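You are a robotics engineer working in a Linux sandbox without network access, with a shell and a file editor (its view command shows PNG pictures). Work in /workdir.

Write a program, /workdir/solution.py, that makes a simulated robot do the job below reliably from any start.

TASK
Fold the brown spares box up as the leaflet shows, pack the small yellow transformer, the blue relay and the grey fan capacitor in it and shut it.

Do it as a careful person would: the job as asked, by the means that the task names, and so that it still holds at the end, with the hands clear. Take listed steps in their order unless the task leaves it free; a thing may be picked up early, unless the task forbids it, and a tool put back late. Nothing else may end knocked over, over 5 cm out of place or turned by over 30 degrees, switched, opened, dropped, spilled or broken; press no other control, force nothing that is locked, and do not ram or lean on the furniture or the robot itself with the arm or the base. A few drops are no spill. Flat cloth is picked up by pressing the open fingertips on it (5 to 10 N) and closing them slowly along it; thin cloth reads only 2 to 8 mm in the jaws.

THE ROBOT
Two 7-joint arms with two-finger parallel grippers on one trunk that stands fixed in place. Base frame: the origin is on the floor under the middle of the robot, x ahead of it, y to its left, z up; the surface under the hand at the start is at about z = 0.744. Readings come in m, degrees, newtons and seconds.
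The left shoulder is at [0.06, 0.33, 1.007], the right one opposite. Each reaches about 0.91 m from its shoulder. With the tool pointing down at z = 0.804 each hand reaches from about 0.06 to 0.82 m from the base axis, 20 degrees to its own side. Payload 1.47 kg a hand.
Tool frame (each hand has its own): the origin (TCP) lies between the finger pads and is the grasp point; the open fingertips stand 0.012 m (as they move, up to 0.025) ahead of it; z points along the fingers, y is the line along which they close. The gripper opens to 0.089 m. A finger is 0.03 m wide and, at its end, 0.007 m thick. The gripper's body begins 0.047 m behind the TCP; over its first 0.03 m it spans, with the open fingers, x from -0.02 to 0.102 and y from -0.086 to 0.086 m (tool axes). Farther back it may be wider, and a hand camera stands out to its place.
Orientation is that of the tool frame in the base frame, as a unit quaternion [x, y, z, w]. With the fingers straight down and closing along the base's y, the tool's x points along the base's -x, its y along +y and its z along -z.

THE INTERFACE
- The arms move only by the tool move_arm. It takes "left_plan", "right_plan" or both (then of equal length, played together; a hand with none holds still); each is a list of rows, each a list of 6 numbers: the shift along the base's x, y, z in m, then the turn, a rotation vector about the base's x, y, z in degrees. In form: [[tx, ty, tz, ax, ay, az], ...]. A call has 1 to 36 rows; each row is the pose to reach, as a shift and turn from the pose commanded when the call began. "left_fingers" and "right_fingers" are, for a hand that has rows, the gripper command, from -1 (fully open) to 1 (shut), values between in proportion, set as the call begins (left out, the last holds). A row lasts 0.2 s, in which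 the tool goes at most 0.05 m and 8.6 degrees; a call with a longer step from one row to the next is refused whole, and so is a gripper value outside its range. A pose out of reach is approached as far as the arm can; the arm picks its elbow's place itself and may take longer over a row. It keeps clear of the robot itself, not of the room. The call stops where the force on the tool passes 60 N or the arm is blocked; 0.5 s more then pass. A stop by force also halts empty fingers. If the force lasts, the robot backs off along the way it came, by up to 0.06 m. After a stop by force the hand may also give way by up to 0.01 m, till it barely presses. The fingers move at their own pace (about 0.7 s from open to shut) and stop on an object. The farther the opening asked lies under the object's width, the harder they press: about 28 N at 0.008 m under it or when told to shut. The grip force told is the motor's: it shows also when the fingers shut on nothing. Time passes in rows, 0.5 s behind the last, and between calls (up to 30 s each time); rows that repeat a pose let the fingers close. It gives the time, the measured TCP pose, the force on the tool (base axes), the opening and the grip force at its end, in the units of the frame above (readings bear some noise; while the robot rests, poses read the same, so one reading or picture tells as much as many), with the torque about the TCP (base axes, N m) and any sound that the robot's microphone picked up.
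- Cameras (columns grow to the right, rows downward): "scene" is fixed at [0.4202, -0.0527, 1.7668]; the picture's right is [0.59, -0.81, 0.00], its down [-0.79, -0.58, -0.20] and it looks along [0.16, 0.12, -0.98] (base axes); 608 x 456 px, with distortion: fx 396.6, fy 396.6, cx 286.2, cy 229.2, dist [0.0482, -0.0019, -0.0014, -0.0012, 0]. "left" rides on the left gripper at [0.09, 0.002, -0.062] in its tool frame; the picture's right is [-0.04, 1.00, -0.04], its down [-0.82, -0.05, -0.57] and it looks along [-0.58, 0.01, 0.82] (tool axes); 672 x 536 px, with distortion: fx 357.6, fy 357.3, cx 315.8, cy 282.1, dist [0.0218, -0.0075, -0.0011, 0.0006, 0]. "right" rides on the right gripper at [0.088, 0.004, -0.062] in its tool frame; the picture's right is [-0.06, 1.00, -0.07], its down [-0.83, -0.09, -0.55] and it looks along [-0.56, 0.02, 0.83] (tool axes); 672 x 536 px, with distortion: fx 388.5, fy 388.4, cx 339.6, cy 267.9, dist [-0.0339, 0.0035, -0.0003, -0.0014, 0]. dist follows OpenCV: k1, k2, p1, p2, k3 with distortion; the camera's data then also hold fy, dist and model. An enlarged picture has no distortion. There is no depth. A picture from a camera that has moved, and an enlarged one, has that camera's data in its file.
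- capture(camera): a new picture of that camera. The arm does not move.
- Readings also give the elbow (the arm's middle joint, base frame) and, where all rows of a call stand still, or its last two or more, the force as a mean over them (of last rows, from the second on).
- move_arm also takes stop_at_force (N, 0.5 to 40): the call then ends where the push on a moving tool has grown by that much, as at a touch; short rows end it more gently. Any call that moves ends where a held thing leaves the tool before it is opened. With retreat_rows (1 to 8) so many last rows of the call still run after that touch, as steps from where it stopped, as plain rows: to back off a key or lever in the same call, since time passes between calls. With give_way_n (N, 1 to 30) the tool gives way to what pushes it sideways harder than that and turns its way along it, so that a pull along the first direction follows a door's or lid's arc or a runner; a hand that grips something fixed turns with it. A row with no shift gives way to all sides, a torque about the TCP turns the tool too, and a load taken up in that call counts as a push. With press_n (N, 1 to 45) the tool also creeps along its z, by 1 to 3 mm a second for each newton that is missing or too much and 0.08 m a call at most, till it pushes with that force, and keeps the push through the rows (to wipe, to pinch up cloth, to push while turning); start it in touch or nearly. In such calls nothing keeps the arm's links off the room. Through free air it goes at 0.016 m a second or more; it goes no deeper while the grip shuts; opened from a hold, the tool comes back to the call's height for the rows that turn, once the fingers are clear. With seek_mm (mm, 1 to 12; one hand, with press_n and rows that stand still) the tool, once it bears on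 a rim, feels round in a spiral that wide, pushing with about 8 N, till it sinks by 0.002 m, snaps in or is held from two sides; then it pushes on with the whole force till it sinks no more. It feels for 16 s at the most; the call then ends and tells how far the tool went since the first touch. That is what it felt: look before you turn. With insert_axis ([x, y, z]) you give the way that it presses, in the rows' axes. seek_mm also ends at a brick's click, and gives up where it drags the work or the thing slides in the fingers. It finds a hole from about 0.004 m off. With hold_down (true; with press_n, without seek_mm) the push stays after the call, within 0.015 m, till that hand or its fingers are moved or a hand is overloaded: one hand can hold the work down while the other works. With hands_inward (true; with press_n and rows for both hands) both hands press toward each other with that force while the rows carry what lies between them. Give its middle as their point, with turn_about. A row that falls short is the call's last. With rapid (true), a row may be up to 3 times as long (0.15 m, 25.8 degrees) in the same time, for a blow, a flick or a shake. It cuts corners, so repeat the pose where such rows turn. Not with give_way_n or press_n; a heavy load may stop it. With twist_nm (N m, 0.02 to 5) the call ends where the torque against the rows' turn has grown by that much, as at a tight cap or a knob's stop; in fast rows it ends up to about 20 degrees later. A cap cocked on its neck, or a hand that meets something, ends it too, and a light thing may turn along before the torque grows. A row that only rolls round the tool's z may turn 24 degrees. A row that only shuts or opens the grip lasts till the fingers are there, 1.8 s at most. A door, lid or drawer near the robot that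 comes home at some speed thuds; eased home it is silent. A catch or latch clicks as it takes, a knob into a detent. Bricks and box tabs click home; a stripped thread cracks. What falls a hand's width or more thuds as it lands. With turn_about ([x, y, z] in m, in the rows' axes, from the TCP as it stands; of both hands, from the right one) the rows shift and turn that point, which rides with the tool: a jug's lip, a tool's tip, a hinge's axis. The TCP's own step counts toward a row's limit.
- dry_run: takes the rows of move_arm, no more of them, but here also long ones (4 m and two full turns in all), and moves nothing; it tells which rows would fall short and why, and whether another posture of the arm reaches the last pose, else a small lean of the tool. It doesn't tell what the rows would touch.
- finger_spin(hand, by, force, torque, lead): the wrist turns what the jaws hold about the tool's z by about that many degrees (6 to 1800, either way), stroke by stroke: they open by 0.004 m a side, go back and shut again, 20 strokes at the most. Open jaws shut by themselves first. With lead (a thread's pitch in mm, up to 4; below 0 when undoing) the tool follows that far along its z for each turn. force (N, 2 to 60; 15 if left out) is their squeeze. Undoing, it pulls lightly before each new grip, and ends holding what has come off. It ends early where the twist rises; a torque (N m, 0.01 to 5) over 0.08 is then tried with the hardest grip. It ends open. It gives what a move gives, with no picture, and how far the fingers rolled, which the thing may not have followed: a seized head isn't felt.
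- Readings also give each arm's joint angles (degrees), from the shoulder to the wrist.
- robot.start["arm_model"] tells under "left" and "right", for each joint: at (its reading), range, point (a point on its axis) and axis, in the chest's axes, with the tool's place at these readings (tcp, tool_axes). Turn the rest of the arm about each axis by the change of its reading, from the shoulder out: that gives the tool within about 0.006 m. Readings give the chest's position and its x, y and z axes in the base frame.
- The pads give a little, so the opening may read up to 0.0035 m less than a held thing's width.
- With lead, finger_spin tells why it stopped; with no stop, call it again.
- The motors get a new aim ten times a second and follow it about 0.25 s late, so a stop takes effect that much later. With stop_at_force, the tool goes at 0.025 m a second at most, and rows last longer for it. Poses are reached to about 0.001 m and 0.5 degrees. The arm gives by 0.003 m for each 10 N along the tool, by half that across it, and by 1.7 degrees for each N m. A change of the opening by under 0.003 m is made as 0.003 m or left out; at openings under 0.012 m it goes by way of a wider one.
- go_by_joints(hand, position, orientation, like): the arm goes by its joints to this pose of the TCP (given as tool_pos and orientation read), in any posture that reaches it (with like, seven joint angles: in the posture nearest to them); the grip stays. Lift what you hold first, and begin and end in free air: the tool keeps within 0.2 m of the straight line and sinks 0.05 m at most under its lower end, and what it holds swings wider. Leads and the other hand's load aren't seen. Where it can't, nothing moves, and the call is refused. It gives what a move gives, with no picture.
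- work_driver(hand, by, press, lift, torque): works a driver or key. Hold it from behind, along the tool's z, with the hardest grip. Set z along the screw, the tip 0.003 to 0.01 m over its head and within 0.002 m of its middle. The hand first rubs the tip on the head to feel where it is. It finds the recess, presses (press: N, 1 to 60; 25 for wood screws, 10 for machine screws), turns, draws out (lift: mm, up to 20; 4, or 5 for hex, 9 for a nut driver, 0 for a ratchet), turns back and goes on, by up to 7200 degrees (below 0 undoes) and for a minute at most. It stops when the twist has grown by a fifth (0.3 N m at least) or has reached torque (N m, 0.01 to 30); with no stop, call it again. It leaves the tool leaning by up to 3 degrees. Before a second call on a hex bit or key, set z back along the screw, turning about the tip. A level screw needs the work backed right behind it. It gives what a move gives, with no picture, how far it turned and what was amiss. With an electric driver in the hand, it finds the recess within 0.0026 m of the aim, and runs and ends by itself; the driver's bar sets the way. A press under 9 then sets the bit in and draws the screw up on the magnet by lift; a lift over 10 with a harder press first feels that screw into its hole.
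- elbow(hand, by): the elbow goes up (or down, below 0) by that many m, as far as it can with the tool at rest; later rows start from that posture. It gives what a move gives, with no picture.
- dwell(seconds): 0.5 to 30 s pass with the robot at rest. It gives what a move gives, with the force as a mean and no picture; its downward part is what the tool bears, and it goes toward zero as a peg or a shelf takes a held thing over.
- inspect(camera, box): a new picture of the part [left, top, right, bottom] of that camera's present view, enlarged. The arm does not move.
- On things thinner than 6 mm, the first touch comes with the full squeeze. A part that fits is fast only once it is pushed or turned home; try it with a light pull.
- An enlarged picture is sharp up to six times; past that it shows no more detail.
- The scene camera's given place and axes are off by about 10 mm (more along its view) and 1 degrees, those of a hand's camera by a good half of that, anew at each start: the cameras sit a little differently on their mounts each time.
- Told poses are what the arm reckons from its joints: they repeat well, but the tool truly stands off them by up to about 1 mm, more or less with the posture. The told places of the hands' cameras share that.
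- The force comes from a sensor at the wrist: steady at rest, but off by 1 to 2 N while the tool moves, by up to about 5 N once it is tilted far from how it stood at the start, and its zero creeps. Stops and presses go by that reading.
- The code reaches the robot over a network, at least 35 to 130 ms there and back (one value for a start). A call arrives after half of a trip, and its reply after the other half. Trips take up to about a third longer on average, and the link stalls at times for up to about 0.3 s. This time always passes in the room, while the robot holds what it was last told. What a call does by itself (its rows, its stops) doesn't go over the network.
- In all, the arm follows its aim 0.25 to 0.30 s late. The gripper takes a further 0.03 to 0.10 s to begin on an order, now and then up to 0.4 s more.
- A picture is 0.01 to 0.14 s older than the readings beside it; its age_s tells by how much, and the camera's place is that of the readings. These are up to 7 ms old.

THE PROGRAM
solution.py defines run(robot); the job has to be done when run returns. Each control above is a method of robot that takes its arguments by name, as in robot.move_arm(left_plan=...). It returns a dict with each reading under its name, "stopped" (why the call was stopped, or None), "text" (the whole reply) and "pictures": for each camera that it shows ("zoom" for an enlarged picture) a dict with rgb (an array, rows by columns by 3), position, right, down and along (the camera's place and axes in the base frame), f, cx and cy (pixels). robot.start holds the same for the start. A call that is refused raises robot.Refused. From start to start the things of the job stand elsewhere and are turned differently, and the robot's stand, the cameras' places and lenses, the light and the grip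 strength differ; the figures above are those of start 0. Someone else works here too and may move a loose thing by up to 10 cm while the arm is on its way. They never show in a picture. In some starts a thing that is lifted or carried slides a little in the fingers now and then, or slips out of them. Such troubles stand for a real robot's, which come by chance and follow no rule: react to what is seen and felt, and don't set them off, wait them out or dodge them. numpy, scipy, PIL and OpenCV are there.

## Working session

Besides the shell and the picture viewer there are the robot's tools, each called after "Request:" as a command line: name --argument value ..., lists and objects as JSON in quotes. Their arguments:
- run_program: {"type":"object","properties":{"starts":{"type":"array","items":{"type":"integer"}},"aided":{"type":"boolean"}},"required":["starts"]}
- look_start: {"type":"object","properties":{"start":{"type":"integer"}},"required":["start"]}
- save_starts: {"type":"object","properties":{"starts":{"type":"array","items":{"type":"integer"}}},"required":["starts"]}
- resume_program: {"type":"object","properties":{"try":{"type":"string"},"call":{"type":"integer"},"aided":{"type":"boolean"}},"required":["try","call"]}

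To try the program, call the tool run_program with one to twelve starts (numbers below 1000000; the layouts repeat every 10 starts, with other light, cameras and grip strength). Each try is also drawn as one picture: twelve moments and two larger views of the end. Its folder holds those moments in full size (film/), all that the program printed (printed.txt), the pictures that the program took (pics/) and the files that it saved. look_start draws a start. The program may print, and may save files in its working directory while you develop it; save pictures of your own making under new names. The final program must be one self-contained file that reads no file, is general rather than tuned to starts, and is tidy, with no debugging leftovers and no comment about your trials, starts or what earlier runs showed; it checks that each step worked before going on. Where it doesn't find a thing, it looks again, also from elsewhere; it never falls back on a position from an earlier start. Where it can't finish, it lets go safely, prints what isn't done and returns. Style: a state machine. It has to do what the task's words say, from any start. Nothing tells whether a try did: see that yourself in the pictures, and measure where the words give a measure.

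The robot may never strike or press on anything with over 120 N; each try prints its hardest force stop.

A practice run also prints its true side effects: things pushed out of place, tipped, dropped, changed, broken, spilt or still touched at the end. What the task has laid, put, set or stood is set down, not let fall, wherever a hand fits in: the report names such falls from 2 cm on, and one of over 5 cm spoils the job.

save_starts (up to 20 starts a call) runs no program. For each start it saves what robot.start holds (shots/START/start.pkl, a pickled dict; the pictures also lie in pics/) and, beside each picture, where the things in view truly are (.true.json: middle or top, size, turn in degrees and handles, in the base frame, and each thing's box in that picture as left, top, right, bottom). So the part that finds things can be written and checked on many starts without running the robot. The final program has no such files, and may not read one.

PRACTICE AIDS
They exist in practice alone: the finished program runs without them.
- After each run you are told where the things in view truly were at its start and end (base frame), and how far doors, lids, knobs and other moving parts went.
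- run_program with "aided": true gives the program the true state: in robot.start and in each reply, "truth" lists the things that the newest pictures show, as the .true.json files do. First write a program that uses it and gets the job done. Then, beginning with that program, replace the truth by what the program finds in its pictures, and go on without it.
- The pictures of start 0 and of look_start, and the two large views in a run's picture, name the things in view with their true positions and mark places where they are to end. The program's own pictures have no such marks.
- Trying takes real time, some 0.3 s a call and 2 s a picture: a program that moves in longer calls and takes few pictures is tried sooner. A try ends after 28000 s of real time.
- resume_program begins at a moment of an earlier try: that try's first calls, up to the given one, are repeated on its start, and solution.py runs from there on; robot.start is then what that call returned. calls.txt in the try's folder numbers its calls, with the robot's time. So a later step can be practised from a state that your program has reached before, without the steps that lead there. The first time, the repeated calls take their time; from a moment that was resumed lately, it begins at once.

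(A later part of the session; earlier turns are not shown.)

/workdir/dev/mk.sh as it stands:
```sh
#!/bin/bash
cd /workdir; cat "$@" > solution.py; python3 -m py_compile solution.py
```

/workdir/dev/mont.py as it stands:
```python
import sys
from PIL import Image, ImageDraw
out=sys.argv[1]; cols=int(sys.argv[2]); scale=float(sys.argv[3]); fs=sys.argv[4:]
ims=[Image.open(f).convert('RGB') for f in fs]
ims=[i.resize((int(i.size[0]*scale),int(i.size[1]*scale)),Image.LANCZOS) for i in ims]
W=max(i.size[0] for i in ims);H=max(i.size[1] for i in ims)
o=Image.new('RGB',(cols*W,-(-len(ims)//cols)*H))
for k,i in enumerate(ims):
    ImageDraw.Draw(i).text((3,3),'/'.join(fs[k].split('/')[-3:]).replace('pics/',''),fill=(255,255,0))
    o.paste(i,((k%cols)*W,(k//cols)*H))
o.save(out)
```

```bash
cd /workdir && dev/mk.sh dev/a_motion.py dev/b_model.py dev/c_sight.py dev/d_job.py && cp solution.py tmp/final_v2.py && grep -n -i "truth\|pickle\|open(\|log(\|debug\|TODO" solution.py; diff tmp/final_v1.py solution.py
```

```text
346:        colour = np.log(rgb / np.median(rgb) + 0.1) @ self.CONTRASTS  # light, warm, green
660c660
< PIN_CREEP = 1.0  # degrees of a turn that are lost as the card creeps under the pin
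---
> PIN_CREEP = np.array([0.004, 0.0, 1.0])  # x, y and yaw by which the card creeps under the pin in a turn
762c762,763
<         Gives their pose against the edge as the box goes along. Far out they lean, off the table they sink.
---
>         Gives their pose against the edge as the box goes along. Far out they lean; off the table they sink,
>         and turn back a little to spare the wrist.
771c772
<             att = turn("z", heading) @ attitude(camera, lean)
---
>             att = turn("z", heading + np.interp(behind, [-0.13, -0.04], [20, 0])) @ attitude(camera, lean)
815c816
<         for a in sweep(0, angle - s * PIN_CREEP, 2.5):
---
>         for a in sweep(0, angle, 2.5):
1274c1275
<         frame, goal = self.box.frame, self.box.at(self.on_bench(*OVER_EDGE)).frame
---
>         frame, goal = self.box.frame, self.box.at(self.on_bench(*OVER_EDGE) - PIN_CREEP).frame
```

Request:
run_program --starts '[2310,4721,6532,8143,1954,3765,5576,7387,9198,2809]'

```text
start 2310: the program ran to its end; ended at 980 s after 474 calls; force stops 0; side effects: none; picture: runs/070_start2310/film.png
truly, at the start (base frame, m): brown spares box middle [0.628, 0.159, 0.745], turned 2.0 degrees; small yellow transformer middle [0.524, -0.103, 0.754], turned -86.0 degrees; brown spares box inside top [0.628, 0.16, 0.747], turned 2.0 degrees; blue relay middle [0.61, -0.086, 0.755], turned 155.0 degrees; grey fan capacitor middle [0.753, -0.02, 0.753], turned 65.0 degrees; brown spares box left back ear middle [0.514, 0.255, 0.745], turned to 0.0 degrees (shut 90.0, open 0.0); brown spares box left side middle [0.517, 0.155, 0.745], turned to 0.0 degrees (shut 90.0, open 0.0); brown spares box left lid wing middle [0.521, 0.354, 0.745], turned to 0.0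 degrees (shut 90.0, open 0.0); brown spares box back wall middle [0.624, 0.259, 0.745], turned to -0.0 degrees (shut 90.0, open 0.0); brown spares box lid middle [0.621, 0.355, 0.745], turned to 0.0 degrees (shut 90.0, open 0.0); brown spares box left front ear middle [0.521, 0.052, 0.745], turned to -0.0 degrees (shut 90.0, open 0.0); brown spares box lid flap middle [0.618, 0.446, 0.745], turned to 0.0 degrees (shut 90.0, open 0.0); brown spares box front wall middle [0.631, 0.058, 0.745], turned to -0.0 degrees (shut 90.0, open 0.0); brown spares box right back ear middle [0.735, 0.263, 0.745], turned to 0.0 degrees (shut 90.0, open 0.0); brown spares box right lid wing middle [0.721, 0.361, 0.745], turned to 0.0 degrees (shut 90.0, open 0.0); brown spares box wall top middle [0.632, 0.03, 0.745], turned to -0.0 degrees (shut 90.0, open 0.0)
truly, at the end (base frame, m): brown spares box middle [0.56, 0.007, 0.745], turned 0.0 degrees; brown spares box inside top [0.56, 0.009, 0.747], turned 0.0 degrees; brown spares box wall top middle [0.561, -0.067, 0.794], turned to 83.9 degrees (shut 90.0, open 0.0); brown spares box lid flap middle [0.56, -0.058, 0.772], turned to 86.5 degrees (shut 90.0, open 0.0); brown spares box front wall middle [0.561, -0.07, 0.769], turned to 89.4 degrees (shut 90.0, open 0.0); brown spares box inner wall middle [0.561, -0.063, 0.77], turned to 95.2 degrees (shut 90.0, open 0.0); brown spares box lid middle [0.56, 0.014, 0.792], turned to 93.2 degrees (shut 90.0, open 0.0); brown spares box left lid wing middle [0.48, 0.011, 0.774], turned to 96.0 degrees (shut 90.0, open 0.0); brown spares box left side middle [0.474, 0.007, 0.769], turned to 89.9 degrees (shut 90.0, open 0.0); brown spares box back wall middle [0.56, 0.085, 0.769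], turned to 87.4 degrees (shut 90.0, open 0.0); brown spares box right lid wing middle [0.64, 0.012, 0.774], turned to 96.4 degrees (shut 90.0, open 0.0); brown spares box right side middle [0.646, 0.007, 0.769], turned to 91.3 degrees (shut 90.0, open 0.0); leaflet middle [0.939, 0.271, 0.876], turned -73.0 degrees
truly, parts that move: brown spares box left back ear turns from 90 (shut) to 0 (open) degrees: 0 at the start, -74.8 to 157.1 on the way, 89.4 at the end; brown spares box left side turns from 90 (shut) to 0 (open) degrees: 0 at the start, 0 to 159.7 on the way, 89.9 at the end; brown spares box left lid wing turns from 90 (shut) to 0 (open) degrees: 0 at the start, -0.3 to 164.4 on the way, 96 at the end; brown spares box back wall turns from 90 (shut) to 0 (open) degrees: -0 at the start, -1.1 to 90.5 on the way, 87.4 at the end; brown spares box lid turns from 90 (shut) to 0 (open) degrees: 0 at the start, -0.3 to 93.2 on the way, 93.2 at the end; brown spares box left front ear turns from 90 (shut) to 0 (open) degrees: -0 at the start, -71.2 to 153.9 on the way, 89.6 at the end; brown spares box lid flap turns from 90 (shut) to 0 (open) degrees: 0 at the start, -0.6 to 101.2 on the way, 86.5 at the end; brown spares box front wall turns from 90 (shut) to 0 (open) degrees: -0 at the start, -1.8 to 90.5 on the way, 89.4 at the end

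start 4721: the program ran to its end; ended at 938 s after 483 calls; force stops 0; side effects: none; picture: runs/070_start4721/film.png
truly, at the start (base frame, m): brown spares box middle [0.599, 0.141, 0.751], turned 17.0 degrees; small yellow transformer middle [0.513, -0.128, 0.762], turned -59.0 degrees; brown spares box inside top [0.598, 0.143, 0.752], turned 17.0 degrees; blue relay middle [0.691, -0.077, 0.76], turned -148.0 degrees; grey fan capacitor middle [0.635, -0.163, 0.76], turned 164.0 degrees; brown spares box left back ear middle [0.464, 0.204, 0.751], turned to 0.0 degrees (shut 90.0, open 0.0); brown spares box left side middle [0.493, 0.109, 0.751], turned to 0.0 degrees (shut 90.0, open 0.0); brown spares box left lid wing middle [0.445, 0.302, 0.751], turned to 0.0 degrees (shut 90.0, open 0.0); brown spares box back wall middle [0.569, 0.237, 0.751], turned to -0.0 degrees (shut 90.0, open 0.0); brown spares box left front ear middle [0.523, 0.011, 0.751], turned to -0.0 degrees (shut 90.0, open 0.0); brown spares box lid middle [0.541, 0.329, 0.751], turned to -0.0 degrees (shut 90.0, open 0.0); brown spares box front wall middle [0.629, 0.045, 0.751], turned to -0.0 degrees (shut 90.0, open 0.0); brown spares box wall top middle [0.637, 0.019, 0.751], turned to -0.0 degrees (shut 90.0, open 0.0); brown spares box lid flap middle [0.515, 0.416, 0.751], turned to 0.0 degrees (shut 90.0, open 0.0); brown spares box right back ear middle [0.675, 0.269, 0.751], turned to 0.0 degrees (shut 90.0, open 0.0); brown spares box right side middle [0.705, 0.174, 0.751], turned to 0.0 degrees (shut 90.0, open 0.0)
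truly, at the end (base frame, m): brown spares box middle [0.563, -0.006, 0.751], turned 0.0 degrees; brown spares box inside top [0.563, -0.004, 0.752], turned 0.0 degrees; brown spares box wall top middle [0.563, -0.08, 0.799], turned to 85.0 degrees (shut 90.0, open 0.0); brown spares box lid flap middle [0.563, -0.071, 0.778], turned to 86.4 degrees (shut 90.0, open 0.0); brown spares box front wall middle [0.563, -0.083, 0.775], turned to 89.4 degrees (shut 90.0, open 0.0); brown spares box inner wall middle [0.563, -0.076, 0.776], turned to 94.1 degrees (shut 90.0, open 0.0); brown spares box lid middle [0.563, 0.001, 0.798], turned to 93.3 degrees (shut 90.0, open 0.0); brown spares box left lid wing middle [0.483, -0.001, 0.78], turned to 94.4 degrees (shut 90.0, open 0.0); brown spares box left side middle [0.477, -0.006, 0.775], turned to 90.3 degrees (shut 90.0, open 0.0); brown spares box back wall middle [0.564, 0.072, 0.775], turned to 87.4 degrees (shut 90.0, open 0.0); brown spares box right lid wing middle [0.644, -0.002, 0.78], turned to 94.3 degrees (shut 90.0, open 0.0); brown spares box right side middle [0.649, -0.006, 0.775], turned to 91.4 degrees (shut 90.0, open 0.0)
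truly, parts that move: brown spares box left back ear turns from 90 (shut) to 0 (open) degrees: 0 at the start, -73.9 to 158.3 on the way, 89.4 at the end; brown spares box left side turns from 90 (shut) to 0 (open) degrees: 0 at the start, 0 to 159.5 on the way, 90.3 at the end; brown spares box left lid wing turns from 90 (shut) to 0 (open) degrees: 0 at the start, 0 to 163.1 on the way, 94.4 at the end; brown spares box back wall turns from 90 (shut) to 0 (open) degrees: -0 at the start, -1.2 to 90.6 on the way, 87.4 at the end; brown spares box left front ear turns from 90 (shut) to 0 (open) degrees: -0 at the start, -72.4 to 153 on the way, 89.6 at the end; brown spares box lid turns from 90 (shut) to 0 (open) degrees: -0 at the start, -0.2 to 93.3 on the way, 93.3 at the end; brown spares box front wall turns from 90 (shut) to 0 (open) degrees: -0 at the start, -1.9 to 90.6 on the way, 89.4 at the end; brown spares box wall top turns from 90 (shut) to 0 (open) degrees: -0 at the start, -0.3 to 98.4 on the way, 85 at the end

start 6532: the program ran to its end; ended at 923 s after 465 calls; force stops 0; side effects: none; picture: runs/070_start6532/film.png
truly, at the start (base frame, m): brown spares box middle [0.628, 0.176, 0.737], turned -23.0 degrees; small yellow transformer middle [0.787, 0.007, 0.747], turned 86.0 degrees; brown spares box inside top [0.629, 0.178, 0.738], turned -23.0 degrees; blue relay middle [0.537, -0.033, 0.746], turned -90.0 degrees; grey fan capacitor middle [0.654, -0.077, 0.745], turned 99.0 degrees; brown spares box left front ear middle [0.486, 0.125, 0.737], turned to -0.0 degrees (shut 90.0, open 0.0); brown spares box left side middle [0.526, 0.22, 0.737], turned to 0.0 degrees (shut 90.0, open 0.0); brown spares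 box left back ear middle [0.566, 0.312, 0.737], turned to 0.0 degrees (shut 90.0, open 0.0); brown spares box front wall middle [0.589, 0.083, 0.737], turned to -0.0 degrees (shut 90.0, open 0.0); brown spares box wall top middle [0.578, 0.058, 0.737], turned to -0.0 degrees (shut 90.0, open 0.0); brown spares box inner wall middle [0.567, 0.033, 0.737], turned to 0.0 degrees (shut 90.0, open 0.0); brown spares box back wall middle [0.668, 0.269, 0.737], turned to -0.0 degrees (shut 90.0, open 0.0); brown spares box left lid wing middle [0.614, 0.399, 0.737], turned to 0.0 degrees (shut 90.0, open 0.0); brown spares box right front ear middle [0.69, 0.038, 0.737], turned to -0.0 degrees (shut 90.0, open 0.0); brown spares box right side middle [0.73, 0.133, 0.737], turned to 0.0 degrees (shut 90.0, open 0.0); brown spares box lid middle [0.705, 0.357, 0.737], turned to 0.0 degrees (shut 90.0, open 0.0)
truly, at the end (base frame, m): brown spares box middle [0.55, 0.014, 0.737], turned -1.0 degrees; brown spares box inside top [0.55, 0.016, 0.738], turned -1.0 degrees; brown spares box wall top middle [0.55, -0.059, 0.785], turned to 81.8 degrees (shut 90.0, open 0.0); brown spares box lid flap middle [0.55, -0.051, 0.763], turned to 86.5 degrees (shut 90.0, open 0.0); brown spares box inner wall middle [0.55, -0.056, 0.762], turned to 97.2 degrees (shut 90.0, open 0.0); brown spares box front wall middle [0.55, -0.063, 0.761], turned to 89.5 degrees (shut 90.0, open 0.0); brown spares box lid middle [0.55, 0.021, 0.784], turned to 93.2 degrees (shut 90.0, open 0.0); brown spares box left lid wing middle [0.47, 0.019, 0.766], turned to 95.6 degrees (shut 90.0, open 0.0); brown spares box left side middle [0.464, 0.015, 0.761], turned to 90.0 degrees (shut 90.0, open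 0.0); brown spares box back wall middle [0.551, 0.092, 0.761], turned to 87.4 degrees (shut 90.0, open 0.0); brown spares box right lid wing middle [0.631, 0.018, 0.766], turned to 94.9 degrees (shut 90.0, open 0.0); brown spares box right side middle [0.636, 0.013, 0.761], turned to 90.7 degrees (shut 90.0, open 0.0)
truly, parts that move: brown spares box left front ear turns from 90 (shut) to 0 (open) degrees: -0 at the start, -73.5 to 153.8 on the way, 89.6 at the end; brown spares box left side turns from 90 (shut) to 0 (open) degrees: 0 at the start, 0 to 159.4 on the way, 90 at the end; brown spares box left back ear turns from 90 (shut) to 0 (open) degrees: 0 at the start, -73.4 to 157.8 on the way, 89.4 at the end; brown spares box front wall turns from 90 (shut) to 0 (open) degrees: -0 at the start, -0.7 to 90.6 on the way, 89.5 at the end; brown spares box wall top turns from 90 (shut) to 0 (open) degrees: -0 at the start, -0.1 to 97.9 on the way, 81.8 at the end; brown spares box inner wall turns from 90 (shut) to 0 (open) degrees: 0 at the start, 0 to 109 on the way, 97.2 at the end; brown spares box back wall turns from 90 (shut) to 0 (open) degrees: -0 at the start, -1.1 to 90.6 on the way, 87.4 at the end; brown spares box left lid wing turns from 90 (shut) to 0 (open) degrees: 0 at the start, -0.2 to 164.6 on the way, 95.6 at the end

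start 8143: the program ran to its end; ended at 961 s after 478 calls; force stops 0; side effects: none; picture: runs/070_start8143/film.png
truly, at the start (base frame, m): brown spares box middle [0.619, 0.263, 0.736], turned -31.0 degrees; small yellow transformer middle [0.651, -0.126, 0.746], turned 137.0 degrees; brown spares box inside top [0.619, 0.264, 0.738], turned -31.0 degrees; blue relay middle [0.805, -0.038, 0.746], turned 37.0 degrees; grey fan capacitor middle [0.724, -0.069, 0.745], turned -47.0 degrees; brown spares box left front ear middle [0.471, 0.233, 0.736], turned to -0.0 degrees (shut 90.0, open 0.0); brown spares box inner wall middle [0.538, 0.13, 0.736], turned to 0.0 degrees (shut 90.0, open 0.0); brown spares box wall top middle [0.552, 0.153, 0.736], turned to -0.0 degrees (shut 90.0, open 0.0); brown spares box front wall middle [0.566, 0.177, 0.736], turned to -0.0 degrees (shut 90.0, open 0.0); brown spares box left side middle [0.524, 0.32, 0.736], turned to -0.0 degrees (shut 90.0, open 0.0); brown spares box right front ear middle [0.66, 0.118, 0.736], turned to -0.0 degrees (shut 90.0, open 0.0); brown spares box left back ear middle [0.576, 0.406, 0.736], turned to 0.0 degrees (shut 90.0, open 0.0); brown spares box right side middle [0.713, 0.206, 0.736], turned to 0.0 degrees (shut 90.0, open 0.0); brown spares box back wall middle [0.671, 0.349, 0.736], turned to -0.0 degrees (shut 90.0, open 0.0)
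truly, at the end (base frame, m): brown spares box middle [0.6, 0.014, 0.736], turned 0.0 degrees; brown spares box inside top [0.6, 0.016, 0.738], turned 0.0 degrees; brown spares box wall top middle [0.599, -0.06, 0.785], turned to 86.6 degrees (shut 90.0, open 0.0); brown spares box front wall middle [0.599, -0.063, 0.761], turned to 89.4 degrees (shut 90.0, open 0.0); brown spares box lid flap middle [0.599, -0.051, 0.763], turned to 86.2 degrees (shut 90.0, open 0.0); brown spares box inner wall middle [0.599, -0.056, 0.761], turned to 92.5 degrees (shut 90.0, open 0.0); brown spares box lid middle [0.6, 0.021, 0.783], turned to 93.4 degrees (shut 90.0, open 0.0); brown spares box left lid wing middle [0.519, 0.019, 0.765], turned to 95.2 degrees (shut 90.0, open 0.0); brown spares box left side middle [0.513, 0.015, 0.761], turned to 89.7 degrees (shut 90.0, open 0.0); brown spares box back wall middle [0.6, 0.092, 0.761], turned to 87.4 degrees (shut 90.0, open 0.0); brown spares box right lid wing middle [0.68, 0.018, 0.765], turned to 95.4 degrees (shut 90.0, open 0.0); brown spares box right side middle [0.685, 0.013, 0.761], turned to 91.3 degrees (shut 90.0, open 0.0)
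truly, parts that move: brown spares box left front ear turns from 90 (shut) to 0 (open) degrees: -0 at the start, -73 to 152.2 on the way, 89.6 at the end; brown spares box inner wall turns from 90 (shut) to 0 (open) degrees: 0 at the start, -0.1 to 107.4 on the way, 92.5 at the end; brown spares box wall top turns from 90 (shut) to 0 (open) degrees: -0 at the start, -0.2 to 98.5 on the way, 86.6 at the end; brown spares box front wall turns from 90 (shut) to 0 (open) degrees: -0 at the start, -1.9 to 90.6 on the way, 89.4 at the end; brown spares box left side turns from 90 (shut) to 0 (open) degrees: -0 at the start, -0 to 159.4 on the way, 89.7 at the end; brown spares box right front ear turns from 90 (shut) to 0 (open) degrees: -0 at the start, -71.2 to 152.3 on the way, 89.6 at the end; brown spares box left back ear turns from 90 (shut) to 0 (open) degrees: 0 at the start, -73.7 to 157.3 on the way, 89.4 at the end; brown spares box right side turns from 90 (shut) to 0 (open) degrees: 0 at the start, 0 to 159 on the way, 91.3 at the end

start 1954: the program ran to its end; ended at 911 s after 488 calls; force stops 0; side effects: none; picture: runs/070_start1954/film.png
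truly, at the start (base frame, m): brown spares box middle [0.596, 0.092, 0.748], turned -48.0 degrees; small yellow transformer middle [0.779, -0.122, 0.757], turned -68.0 degrees; brown spares box inside top [0.597, 0.093, 0.749], turned -48.0 degrees; blue relay middle [0.617, -0.178, 0.757], turned 161.0 degrees; grey fan capacitor middle [0.707, -0.16, 0.756], turned -54.0 degrees; brown spares box left front ear middle [0.446, 0.106, 0.748], turned to -0.0 degrees (shut 90.0, open 0.0); brown spares box inner wall middle [0.48, -0.011, 0.748], turned to -0.0 degrees (shut 90.0, open 0.0); brown spares box wall top middle [0.5, 0.006, 0.748], turned to -0.0 degrees (shut 90.0, open 0.0); brown spares box right front ear middle [0.593, -0.059, 0.748], turned to -0.0 degrees (shut 90.0, open 0.0); brown spares box left side middle [0.522, 0.174, 0.748], turned to 0.0 degrees (shut 90.0, open 0.0); brown spares box front wall middle [0.521, 0.025, 0.748], turned to -0.0 degrees (shut 90.0, open 0.0); brown spares box left back ear middle [0.597, 0.241, 0.748], turned to 0.0 degrees (shut 90.0, open 0.0); brown spares box right side middle [0.669, 0.009, 0.748], turned to 0.0 degrees (shut 90.0, open 0.0)
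truly, at the end (base frame, m): brown spares box middle [0.57, 0.008, 0.748], turned -1.0 degrees; brown spares box inside top [0.57, 0.01, 0.749], turned -1.0 degrees; brown spares box wall top middle [0.569, -0.065, 0.796], turned to 83.1 degrees (shut 90.0, open 0.0); brown spares box lid flap middle [0.569, -0.057, 0.775], turned to 86.7 degrees (shut 90.0, open 0.0); brown spares box front wall middle [0.569, -0.069, 0.772], turned to 89.4 degrees (shut 90.0, open 0.0); brown spares box inner wall middle [0.569, -0.061, 0.773], turned to 96.0 degrees (shut 90.0, open 0.0); brown spares box lid middle [0.57, 0.015, 0.795], turned to 93.0 degrees (shut 90.0, open 0.0); brown spares box left lid wing middle [0.49, 0.014, 0.777], turned to 96.9 degrees (shut 90.0, open 0.0); brown spares box left side middle [0.483, 0.009, 0.772], turned to 90.1 degrees (shut 90.0, open 0.0); brown spares box back wall middle [0.571, 0.086, 0.772], turned to 87.4 degrees (shut 90.0, open 0.0); brown spares box right lid wing middle [0.651, 0.011, 0.777], turned to 94.2 degrees (shut 90.0, open 0.0); brown spares box right side middle [0.656, 0.007, 0.772], turned to 91.1 degrees (shut 90.0, open 0.0); blue plug middle [0.528, 0.594, 0.752], turned 41.0 degrees
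truly, parts that move: brown spares box left front ear turns from 90 (shut) to 0 (open) degrees: -0 at the start, -73 to 152.7 on the way, 89.6 at the end; brown spares box inner wall turns from 90 (shut) to 0 (open) degrees: -0 at the start, -0 to 109 on the way, 96 at the end; brown spares box wall top turns from 90 (shut) to 0 (open) degrees: -0 at the start, -0 to 98.3 on the way, 83.1 at the end; brown spares box right front ear turns from 90 (shut) to 0 (open) degrees: -0 at the start, -71.9 to 153.4 on the way, 89.6 at the end; brown spares box left side turns from 90 (shut) to 0 (open) degrees: 0 at the start, 0 to 159.4 on the way, 90.1 at the end; brown spares box front wall turns from 90 (shut) to 0 (open) degrees: -0 at the start, -1.5 to 90.6 on the way, 89.4 at the end; brown spares box left back ear turns from 90 (shut) to 0 (open) degrees: 0 at the start, -73.7 to 156.7 on the way, 89.4 at the end; brown spares box right side turns from 90 (shut) to 0 (open) degrees: 0 at the start, 0 to 158.9 on the way, 91.1 at the end
While trying to set the parts aside: a pose is out of reach
While trying to set the parts aside: a pose is out of reach

start 3765: the program ran to its end; ended at 1041 s after 549 calls; force stops 0; side effects: none; picture: runs/070_start3765/film.png
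truly, at the start (base frame, m): brown spares box middle [0.636, 0.211, 0.751], turned 0.0 degrees; small yellow transformer middle [0.638, -0.077, 0.761], turned 160.0 degrees; brown spares box inside top [0.636, 0.213, 0.752], turned 0.0 degrees; blue relay middle [0.732, -0.167, 0.76], turned -8.0 degrees; grey fan capacitor middle [0.728, -0.025, 0.76], turned 74.0 degrees; brown spares box left back ear middle [0.526, 0.312, 0.751], turned to 0.0 degrees (shut 90.0, open 0.0); brown spares box left side middle [0.525, 0.212, 0.751], turned to 0.0 degrees (shut 90.0, open 0.0); brown spares box left lid wing middle [0.537, 0.411, 0.751], turned to 0.0 degrees (shut 90.0, open 0.0); brown spares box left front ear middle [0.525, 0.109, 0.751], turned to -0.0 degrees (shut 90.0, open 0.0); brown spares box back wall middle [0.637, 0.312, 0.751], turned to -0.0 degrees (shut 90.0, open 0.0); brown spares box lid middle [0.637, 0.407, 0.751], turned to 0.0 degrees (shut 90.0, open 0.0); brown spares box front wall middle [0.636, 0.11, 0.751], turned to -0.0 degrees (shut 90.0, open 0.0); brown spares box wall top middle [0.636, 0.083, 0.751], turned to -0.0 degrees (shut 90.0, open 0.0); brown spares box inner wall middle [0.635, 0.056, 0.751], turned to 0.0 degrees (shut 90.0, open 0.0); brown spares box lid flap middle [0.638, 0.498, 0.751], turned to 0.0 degrees (shut 90.0, open 0.0); brown spares box right back ear middle [0.747, 0.311, 0.751], turned to 0.0 degrees (shut 90.0, open 0.0)
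truly, at the end (base frame, m): brown spares box middle [0.568, -0.006, 0.751], turned 0.0 degrees; brown spares box inside top [0.568, -0.005, 0.752], turned 0.0 degrees; brown spares box wall top middle [0.568, -0.08, 0.799], turned to 83.9 degrees (shut 90.0, open 0.0); brown spares box lid flap middle [0.568, -0.072, 0.779], turned to 86.9 degrees (shut 90.0, open 0.0); brown spares box front wall middle [0.568, -0.083, 0.775], turned to 89.4 degrees (shut 90.0, open 0.0); brown spares box inner wall middle [0.568, -0.076, 0.776], turned to 95.2 degrees (shut 90.0, open 0.0); brown spares box lid middle [0.568, 0.001, 0.799], turned to 92.8 degrees (shut 90.0, open 0.0); brown spares box left lid wing middle [0.488, -0.002, 0.78], turned to 94.7 degrees (shut 90.0, open 0.0); brown spares box left side middle [0.482, -0.006, 0.775], turned to 90.3 degrees (shut 90.0, open 0.0); brown spares box back wall middle [0.568, 0.071, 0.775], turned to 87.4 degrees (shut 90.0, open 0.0); brown spares box right lid wing middle [0.649, -0.003, 0.78], turned to 94.3 degrees (shut 90.0, open 0.0); brown spares box right side middle [0.655, -0.007, 0.775], turned to 89.2 degrees (shut 90.0, open 0.0); leaflet middle [0.944, 0.318, 0.882], turned -88.0 degrees
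truly, parts that move: brown spares box left back ear turns from 90 (shut) to 0 (open) degrees: 0 at the start, -71.7 to 157.4 on the way, 89.4 at the end; brown spares box left side turns from 90 (shut) to 0 (open) degrees: 0 at the start, 0 to 158.8 on the way, 90.3 at the end; brown spares box left lid wing turns from 90 (shut) to 0 (open) degrees: 0 at the start, 0 to 162.9 on the way, 94.7 at the end; brown spares box left front ear turns from 90 (shut) to 0 (open) degrees: -0 at the start, -71.8 to 152.4 on the way, 89.6 at the end; brown spares box back wall turns from 90 (shut) to 0 (open) degrees: -0 at the start, -1.1 to 90.5 on the way, 87.4 at the end; brown spares box lid turns from 90 (shut) to 0 (open) degrees: 0 at the start, -0.2 to 92.8 on the way, 92.8 at the end; brown spares box front wall turns from 90 (shut) to 0 (open) degrees: -0 at the start, -1 to 90.6 on the way, 89.4 at the end; brown spares box wall top turns from 90 (shut) to 0 (open) degrees: -0 at the start, -0 to 97.7 on the way, 83.9 at the end
While trying to set the parts aside: stopped in row 1 (right hand): the held thing left the tool; the commanded pose is now the measured one
While trying to pack the parts: the fingers did not close on the part

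start 5576: the program ran to its end; ended at 932 s after 471 calls; force stops 0; side effects: none; picture: runs/070_start5576/film.png
truly, at the start (base frame, m): brown spares box middle [0.575, 0.323, 0.733], turned 13.0 degrees; small yellow transformer middle [0.492, 0.037, 0.743], turned 130.0 degrees; brown spares box inside top [0.574, 0.324, 0.735], turned 13.0 degrees; blue relay middle [0.709, -0.012, 0.742], turned -70.0 degrees; grey fan capacitor middle [0.503, 0.106, 0.741], turned -33.0 degrees; brown spares box left back ear middle [0.445, 0.396, 0.733], turned to 0.0 degrees (shut 90.0, open 0.0); brown spares box back wall middle [0.553, 0.421, 0.733], turned to -0.0 degrees (shut 90.0, open 0.0); brown spares box left lid wing middle [0.433, 0.495, 0.733], turned to 0.0 degrees (shut 90.0, open 0.0); brown spares box lid middle [0.532, 0.514, 0.733], turned to 0.0 degrees (shut 90.0, open 0.0); brown spares box left side middle [0.467, 0.298, 0.733], turned to 0.0 degrees (shut 90.0, open 0.0); brown spares box lid flap middle [0.512, 0.603, 0.733], turned to 0.0 degrees (shut 90.0, open 0.0); brown spares box right back ear middle [0.66, 0.445, 0.733], turned to 0.0 degrees (shut 90.0, open 0.0); brown spares box right lid wing middle [0.629, 0.539, 0.733], turned to 0.0 degrees (shut 90.0, open 0.0); brown spares box right side middle [0.683, 0.347, 0.733], turned to 0.0 degrees (shut 90.0, open 0.0); brown spares box left front ear middle [0.489, 0.198, 0.733], turned to -0.0 degrees (shut 90.0, open 0.0); brown spares box front wall middle [0.597, 0.224, 0.733], turned to -0.0 degrees (shut 90.0, open 0.0)
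truly, at the end (base frame, m): brown spares box inside top [0.529, 0.017, 0.735], turned 0.0 degrees; brown spares box wall top middle [0.529, -0.058, 0.781], turned to 85.8 degrees (shut 90.0, open 0.0); brown spares box lid flap middle [0.529, -0.05, 0.761], turned to 86.8 degrees (shut 90.0, open 0.0); brown spares box front wall middle [0.529, -0.062, 0.757], turned to 89.4 degrees (shut 90.0, open 0.0); brown spares box inner wall middle [0.529, -0.055, 0.758], turned to 93.3 degrees (shut 90.0, open 0.0); brown spares box lid middle [0.529, 0.022, 0.781], turned to 92.9 degrees (shut 90.0, open 0.0); brown spares box left lid wing middle [0.449, 0.019, 0.763], turned to 96.7 degrees (shut 90.0, open 0.0); brown spares box left side middle [0.442, 0.015, 0.757], turned to 90.3 degrees (shut 90.0, open 0.0); brown spares box back wall middle [0.528, 0.093, 0.757], turned to 87.4 degrees (shut 90.0, open 0.0); brown spares box right lid wing middle [0.609, 0.02, 0.763], turned to 96.3 degrees (shut 90.0, open 0.0); brown spares box right side middle [0.615, 0.015, 0.757], turned to 91.4 degrees (shut 90.0, open 0.0); leaflet middle [0.862, 0.333, 0.864], turned -85.0 degrees
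truly, parts that move: brown spares box left back ear turns from 90 (shut) to 0 (open) degrees: 0 at the start, -73.9 to 158.9 on the way, 89.4 at the end; brown spares box back wall turns from 90 (shut) to 0 (open) degrees: -0 at the start, -1.1 to 90.6 on the way, 87.4 at the end; brown spares box left lid wing turns from 90 (shut) to 0 (open) degrees: 0 at the start, -0.1 to 166.6 on the way, 96.7 at the end; brown spares box lid turns from 90 (shut) to 0 (open) degrees: 0 at the start, -0.5 to 92.9 on the way, 92.9 at the end; brown spares box left side turns from 90 (shut) to 0 (open) degrees: 0 at the start, 0 to 159.5 on the way, 90.3 at the end; brown spares box lid flap turns from 90 (shut) to 0 (open) degrees: 0 at the start, -1.1 to 101.5 on the way, 86.8 at the end; brown spares box right back ear turns from 90 (shut) to 0 (open) degrees: 0 at the start, -72.2 to 158.9 on the way, 89.5 at the end; brown spares box right lid wing turns from 90 (shut) to 0 (open) degrees: 0 at the start, 0 to 165.8 on the way, 96.3 at the end

start 7387: the program ran to its end; ended at 1078 s after 551 calls; force stops 0; side effects: none; picture: runs/070_start7387/film.png
truly, at the start (base frame, m): brown spares box middle [0.643, 0.256, 0.75], turned -4.0 degrees; small yellow transformer middle [0.53, 0.068, 0.761], turned 124.0 degrees; brown spares box inside top [0.643, 0.258, 0.752], turned -4.0 degrees; blue relay middle [0.659, 0.057, 0.759], turned -10.0 degrees; grey fan capacitor middle [0.687, -0.109, 0.758], turned 80.0 degrees; brown spares box left side middle [0.532, 0.264, 0.75], turned to 0.0 degrees (shut 90.0, open 0.0); brown spares box left front ear middle [0.525, 0.162, 0.75], turned to -0.0 degrees (shut 90.0, open 0.0); brown spares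 box left back ear middle [0.54, 0.364, 0.75], turned to 0.0 degrees (shut 90.0, open 0.0); brown spares box front wall middle [0.635, 0.156, 0.75], turned to -0.0 degrees (shut 90.0, open 0.0); brown spares box wall top middle [0.633, 0.129, 0.75], turned to -0.0 degrees (shut 90.0, open 0.0); brown spares box left lid wing middle [0.557, 0.462, 0.75], turned to 0.0 degrees (shut 90.0, open 0.0); brown spares box inner wall middle [0.632, 0.102, 0.75], turned to 0.0 degrees (shut 90.0, open 0.0); brown spares box back wall middle [0.65, 0.357, 0.75], turned to -0.0 degrees (shut 90.0, open 0.0)
truly, at the end (base frame, m): brown spares box middle [0.481, 0.118, 0.75], turned 0.0 degrees; small yellow transformer middle [0.542, -0.283, 0.761], turned -176.0 degrees; brown spares box inside top [0.481, 0.12, 0.752], turned 0.0 degrees; blue relay middle [0.552, -0.357, 0.759], turned 5.0 degrees; grey fan capacitor middle [0.549, -0.432, 0.758], turned 94.0 degrees; brown spares box lid flap middle [0.482, 0.327, 0.913], turned to -0.3 degrees (shut 90.0, open 0.0); brown spares box lid middle [0.482, 0.273, 0.839], turned to 13.9 degrees (shut 90.0, open 0.0); brown spares box right lid wing middle [0.582, 0.275, 0.842], turned to 0.4 degrees (shut 90.0, open 0.0); brown spares box left lid wing middle [0.381, 0.275, 0.842], turned to 1.4 degrees (shut 90.0, open 0.0); brown spares box back wall middle [0.481, 0.213, 0.766], turned to 40.3 degrees (shut 90.0, open 0.0); brown spares box right back ear middle [0.54, 0.191, 0.774], turned to 90.0 degrees (shut 90.0, open 0.0); brown spares box left back ear middle [0.422, 0.191, 0.774], turned to 90.7 degrees (shut 90.0, open 0.0); brown spares box right side middle [0.567, 0.118, 0.774], turned to 91.3 degrees (shut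 90.0, open 0.0); brown spares box left side middle [0.395, 0.118, 0.774], turned to 90.0 degrees (shut 90.0, open 0.0); brown spares box wall top middle [0.481, 0.045, 0.799], turned to 82.3 degrees (shut 90.0, open 0.0); brown spares box inner wall middle [0.481, 0.048, 0.776], turned to 96.8 degrees (shut 90.0, open 0.0)
truly, parts that move: brown spares box left side turns from 90 (shut) to 0 (open) degrees: 0 at the start, 0 to 159.7 on the way, 90 at the end; brown spares box left front ear turns from 90 (shut) to 0 (open) degrees: -0 at the start, -74 to 153.5 on the way, 89.6 at the end; brown spares box left back ear turns from 90 (shut) to 0 (open) degrees: 0 at the start, -74.8 to 158 on the way, 90.7 at the end; brown spares box front wall turns from 90 (shut) to 0 (open) degrees: -0 at the start, -1.5 to 90.6 on the way, 89.5 at the end; brown spares box wall top turns from 90 (shut) to 0 (open) degrees: -0 at the start, -0.4 to 98.6 on the way, 82.3 at the end; brown spares box left lid wing turns from 90 (shut) to 0 (open) degrees: 0 at the start, 0 to 2.3 on the way, 1.4 at the end; brown spares box inner wall turns from 90 (shut) to 0 (open) degrees: 0 at the start, -0.4 to 109.7 on the way, 96.8 at the end; brown spares box back wall turns from 90 (shut) to 0 (open) degrees: -0 at the start, -1.1 to 89.9 on the way, 40.3 at the end
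While trying to fold the lid's wings in: the right hand did not get hold of the card
While trying to fold the lid's wings in: the box is not to be seen
While trying to fold the lid's wings in: the left hand did not get hold of the card
While trying to fold the lid's wings in: the left hand did not get hold of the card
While trying to fold the lid's wings in: the left hand did not get hold of the card
While trying to fold the lid's wings in: the left hand did not get hold of the card
While trying to fold the lid's wings in: the left hand did not get hold of the card
While trying to fold the lid's wings in: the left hand did not get hold of the card
While trying to fold the lid's wings in: the left hand did not get hold of the card
While trying to fold the lid's wings in: the left hand did not get hold of the card
While trying to fold the lid's wings in: the left hand did not get hold of the card
While trying to fold the lid's wings in: the left hand did not get hold of the card
While trying to fold the lid's wings in: the left hand did not get hold of the card
While trying to fold the lid's wings in: the left hand did not get hold of the card
Not done: fold the lid's wings in; fold the lid's flap in; pack the parts; shut the lid

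start 9198: the program ran to its end; ended at 975 s after 484 calls; force stops 0; side effects: none; picture: runs/070_start9198/film.png
truly, at the start (base frame, m): brown spares box middle [0.573, 0.196, 0.742], turned -33.0 degrees; small yellow transformer middle [0.647, -0.034, 0.752], turned 178.0 degrees; brown spares box inside top [0.574, 0.197, 0.744], turned -33.0 degrees; blue relay middle [0.542, -0.064, 0.752], turned -163.0 degrees; grey fan capacitor middle [0.559, -0.249, 0.75], turned 83.0 degrees; brown spares box left front ear middle [0.425, 0.169, 0.742], turned to -0.0 degrees (shut 90.0, open 0.0); brown spares box left side middle [0.48, 0.256, 0.742], turned to 0.0 degrees (shut 90.0, open 0.0); brown spares box front wall middle [0.519, 0.111, 0.742], turned to -0.0 degrees (shut 90.0, open 0.0); brown spares box wall top middle [0.504, 0.088, 0.742], turned to -0.0 degrees (shut 90.0, open 0.0); brown spares box inner wall middle [0.49, 0.065, 0.742], turned to 0.0 degrees (shut 90.0, open 0.0); brown spares box right front ear middle [0.611, 0.05, 0.742], turned to -0.0 degrees (shut 90.0, open 0.0); brown spares box left back ear middle [0.534, 0.34, 0.742], turned to 0.0 degrees (shut 90.0, open 0.0); brown spares box back wall middle [0.628, 0.281, 0.742], turned to -0.0 degrees (shut 90.0, open 0.0); brown spares box right side middle [0.667, 0.136, 0.742], turned to 0.0 degrees (shut 90.0, open 0.0); brown spares box right back ear middle [0.72, 0.221, 0.742], turned to 0.0 degrees (shut 90.0, open 0.0); brown spares box left lid wing middle [0.596, 0.418, 0.742], turned to 0.0 degrees (shut 90.0, open 0.0)
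truly, at the end (base frame, m): brown spares box middle [0.524, 0.006, 0.742], turned 0.0 degrees; brown spares box inside top [0.524, 0.008, 0.744], turned 0.0 degrees; brown spares box wall top middle [0.524, -0.067, 0.791], turned to 82.9 degrees (shut 90.0, open 0.0); brown spares box lid flap middle [0.524, -0.059, 0.77], turned to 86.7 degrees (shut 90.0, open 0.0); brown spares box front wall middle [0.524, -0.071, 0.767], turned to 89.4 degrees (shut 90.0, open 0.0); brown spares box inner wall middle [0.524, -0.063, 0.768], turned to 96.2 degrees (shut 90.0, open 0.0); brown spares box lid middle [0.524, 0.013, 0.79], turned to 92.9 degrees (shut 90.0, open 0.0); brown spares box left lid wing middle [0.444, 0.011, 0.772], turned to 94.5 degrees (shut 90.0, open 0.0); brown spares box left side middle [0.438, 0.007, 0.767], turned to 90.2 degrees (shut 90.0, open 0.0); brown spares box back wall middle [0.525, 0.084, 0.767], turned to 87.4 degrees (shut 90.0, open 0.0); brown spares box right lid wing middle [0.605, 0.01, 0.772], turned to 93.8 degrees (shut 90.0, open 0.0); brown spares box right side middle [0.61, 0.006, 0.767], turned to 91.4 degrees (shut 90.0, open 0.0)
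truly, parts that move: brown spares box left front ear turns from 90 (shut) to 0 (open) degrees: -0 at the start, -73.2 to 153.5 on the way, 89.6 at the end; brown spares box left side turns from 90 (shut) to 0 (open) degrees: 0 at the start, 0 to 159.6 on the way, 90.2 at the end; brown spares box front wall turns from 90 (shut) to 0 (open) degrees: -0 at the start, -1.5 to 90.7 on the way, 89.4 at the end; brown spares box wall top turns from 90 (shut) to 0 (open) degrees: -0 at the start, -0.2 to 97.8 on the way, 82.9 at the end; brown spares box inner wall turns from 90 (shut) to 0 (open) degrees: 0 at the start, -0.1 to 109.1 on the way, 96.2 at the end; brown spares box right front ear turns from 90 (shut) to 0 (open) degrees: -0 at the start, -71.3 to 159.9 on the way, 89.6 at the end; brown spares box left back ear turns from 90 (shut) to 0 (open) degrees: 0 at the start, -74.3 to 155.3 on the way, 89.4 at the end; brown spares box back wall turns from 90 (shut) to 0 (open) degrees: -0 at the start, -1.1 to 90.6 on the way, 87.4 at the end
While trying to set the parts aside: the fingers did not close on the part

start 2809: the program ran to its end; ended at 1005 s after 535 calls; force stops 0; side effects: none; picture: runs/070_start2809/film.png
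truly, at the start (base frame, m): brown spares box middle [0.629, 0.14, 0.744], turned -2.0 degrees; small yellow transformer middle [0.785, 0.085, 0.753], turned 30.0 degrees; brown spares box inside top [0.629, 0.142, 0.745], turned -2.0 degrees; blue relay middle [0.76, -0.1, 0.753], turned 154.0 degrees; grey fan capacitor middle [0.653, -0.186, 0.752], turned -82.0 degrees; brown spares box left back ear middle [0.522, 0.244, 0.744], turned to 0.0 degrees (shut 90.0, open 0.0); brown spares box left lid wing middle [0.535, 0.343, 0.744], turned to 0.0 degrees (shut 90.0, open 0.0); brown spares box left side middle [0.518, 0.144, 0.744], turned to -0.0 degrees (shut 90.0, open 0.0); brown spares box back wall middle [0.632, 0.241, 0.744], turned to -0.0 degrees (shut 90.0, open 0.0); brown spares box lid middle [0.636, 0.336, 0.744], turned to 0.0 degrees (shut 90.0, open 0.0); brown spares box left front ear middle [0.514, 0.042, 0.744], turned to -0.0 degrees (shut 90.0, open 0.0); brown spares box lid flap middle [0.639, 0.427, 0.744], turned to 0.0 degrees (shut 90.0, open 0.0); brown spares box front wall middle [0.625, 0.039, 0.744], turned to -0.0 degrees (shut 90.0, open 0.0); brown spares box right back ear middle [0.743, 0.236, 0.744], turned to 0.0 degrees (shut 90.0, open 0.0); brown spares box right lid wing middle [0.736, 0.336, 0.744], turned to 0.0 degrees (shut 90.0, open 0.0); brown spares box wall top middle [0.624, 0.012, 0.744], turned to -0.0 degrees (shut 90.0, open 0.0)
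truly, at the end (base frame, m): brown spares box middle [0.597, -0.01, 0.744], turned -1.0 degrees; brown spares box inside top [0.597, -0.009, 0.745], turned -1.0 degrees; brown spares box wall top middle [0.596, -0.084, 0.792], turned to 82.9 degrees (shut 90.0, open 0.0); brown spares box lid flap middle [0.596, -0.076, 0.771], turned to 86.7 degrees (shut 90.0, open 0.0); brown spares box front wall middle [0.596, -0.087, 0.768], turned to 89.4 degrees (shut 90.0, open 0.0); brown spares box inner wall middle [0.596, -0.08, 0.769], turned to 96.2 degrees (shut 90.0, open 0.0); brown spares box lid middle [0.597, -0.003, 0.791], turned to 93.0 degrees (shut 90.0, open 0.0); brown spares box left lid wing middle [0.516, -0.005, 0.773], turned to 94.1 degrees (shut 90.0, open 0.0); brown spares box left side middle [0.51, -0.009, 0.768], turned to 90.0 degrees (shut 90.0, open 0.0); brown spares box back wall middle [0.598, 0.067, 0.768], turned to 87.4 degrees (shut 90.0, open 0.0); brown spares box right lid wing middle [0.677, -0.007, 0.773], turned to 94.3 degrees (shut 90.0, open 0.0); brown spares box right side middle [0.683, -0.011, 0.768], turned to 90.7 degrees (shut 90.0, open 0.0)
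truly, parts that move: brown spares box left back ear turns from 90 (shut) to 0 (open) degrees: 0 at the start, -73 to 157.7 on the way, 89.4 at the end; brown spares box left lid wing turns from 90 (shut) to 0 (open) degrees: 0 at the start, -0.2 to 162.6 on the way, 94.1 at the end; brown spares box left side turns from 90 (shut) to 0 (open) degrees: -0 at the start, -0 to 159.2 on the way, 90 at the end; brown spares box back wall turns from 90 (shut) to 0 (open) degrees: -0 at the start, -1.1 to 90.5 on the way, 87.4 at the end; brown spares box lid turns from 90 (shut) to 0 (open) degrees: 0 at the start, -0.2 to 93 on the way, 93 at the end; brown spares box left front ear turns from 90 (shut) to 0 (open) degrees: -0 at the start, -72 to 154.6 on the way, 89.6 at the end; brown spares box lid flap turns from 90 (shut) to 0 (open) degrees: 0 at the start, -1.2 to 97.2 on the way, 86.7 at the end; brown spares box front wall turns from 90 (shut) to 0 (open) degrees: -0 at the start, -1.4 to 90.6 on the way, 89.4 at the end
While trying to set the parts aside: stopped in row 10 (right hand): the held thing left the tool; the commanded pose is now the measured one
While trying to set the parts aside: stopped in row 7 (right hand): the held thing left the tool; the commanded pose is now the measured one
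While trying to set the parts aside: the fingers did not close on the part
```

```bash
cd /workdir; sed -n 268,335p runs/070_start7387/calls.txt | paste - - - - - ; F=($(ls runs/070_start7387/pics/*.png)); ls runs/070_start7387/pics/*.png | xargs -n1 basename | awk -F_ '$1>300 && $1<420' | tr '\n' ' '; python3 dev/mont.py tmp/m1.png 6 0.47 $(ls runs/070_start7387/pics/*.png | awk -F/ '{split($NF,a,"_"); if(a[1]>300&&a[1]<420)print}' | head -24)
```

```text
268 526.9 s dwell	269 529.5 s move_arm	270 531.5 s move_arm	271 533.5 s move_arm	272 539.1 s move_arm
273 543.7 s dwell	274 546.5 s move_arm	275 548.7 s move_arm	276 550.5 s move_arm	277 551.9 s move_arm
278 553.3 s move_arm	279 554.5 s move_arm	280 557.5 s move_arm	281 557.6 s capture	282 557.8 s capture
283 560.5 s move_arm	284 560.6 s capture	285 560.8 s capture	286 564.1 s move_arm	287 566.7 s move_arm
288 567.7 s move_arm	289 569.3 s move_arm	290 569.4 s capture	291 574.2 s move_arm	292 578.2 s move_arm
293 582.8 s dwell	294 586.6 s move_arm	295 588.0 s move_arm	296 589.3 s move_arm	297 592.6 s move_arm
298 592.8 s capture	299 592.9 s capture	300 595.3 s move_arm	301 595.4 s capture	302 595.6 s capture
303 598.3 s move_arm	304 600.1 s move_arm	305 602.5 s move_arm	306 603.9 s move_arm	307 610.9 s move_arm
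308 612.3 s move_arm	309 613.3 s move_arm	310 616.5 s move_arm	311 616.7 s capture	312 616.9 s capture
313 621.1 s move_arm	314 623.8 s move_arm	315 624.9 s move_arm	316 626.5 s move_arm	317 626.6 s capture
318 629.9 s move_arm	319 634.5 s move_arm	320 639.1 s dwell	321 642.2 s move_arm	322 643.6 s move_arm
323 644.9 s move_arm	324 648.2 s move_arm	325 648.3 s capture	326 648.5 s capture	327 653.8 s move_arm
328 656.3 s move_arm	329 657.5 s move_arm	330 659.1 s move_arm	331 659.2 s capture	332 662.5 s move_arm
333 665.9 s move_arm	334 667.5 s move_arm	335 668.9 s move_arm		
301_left.png 302_right.png 307_right.png 326_left.png 327_right.png 329_left.png 330_right.png 335_right.png 344_left.png 345_right.png 347_left.png 348_right.png 357_left.png 358_right.png 364_right.png 372_left.png 373_right.png 379_right.png 406_left.png 407_right.png 417_left.png 418_right.png 
```

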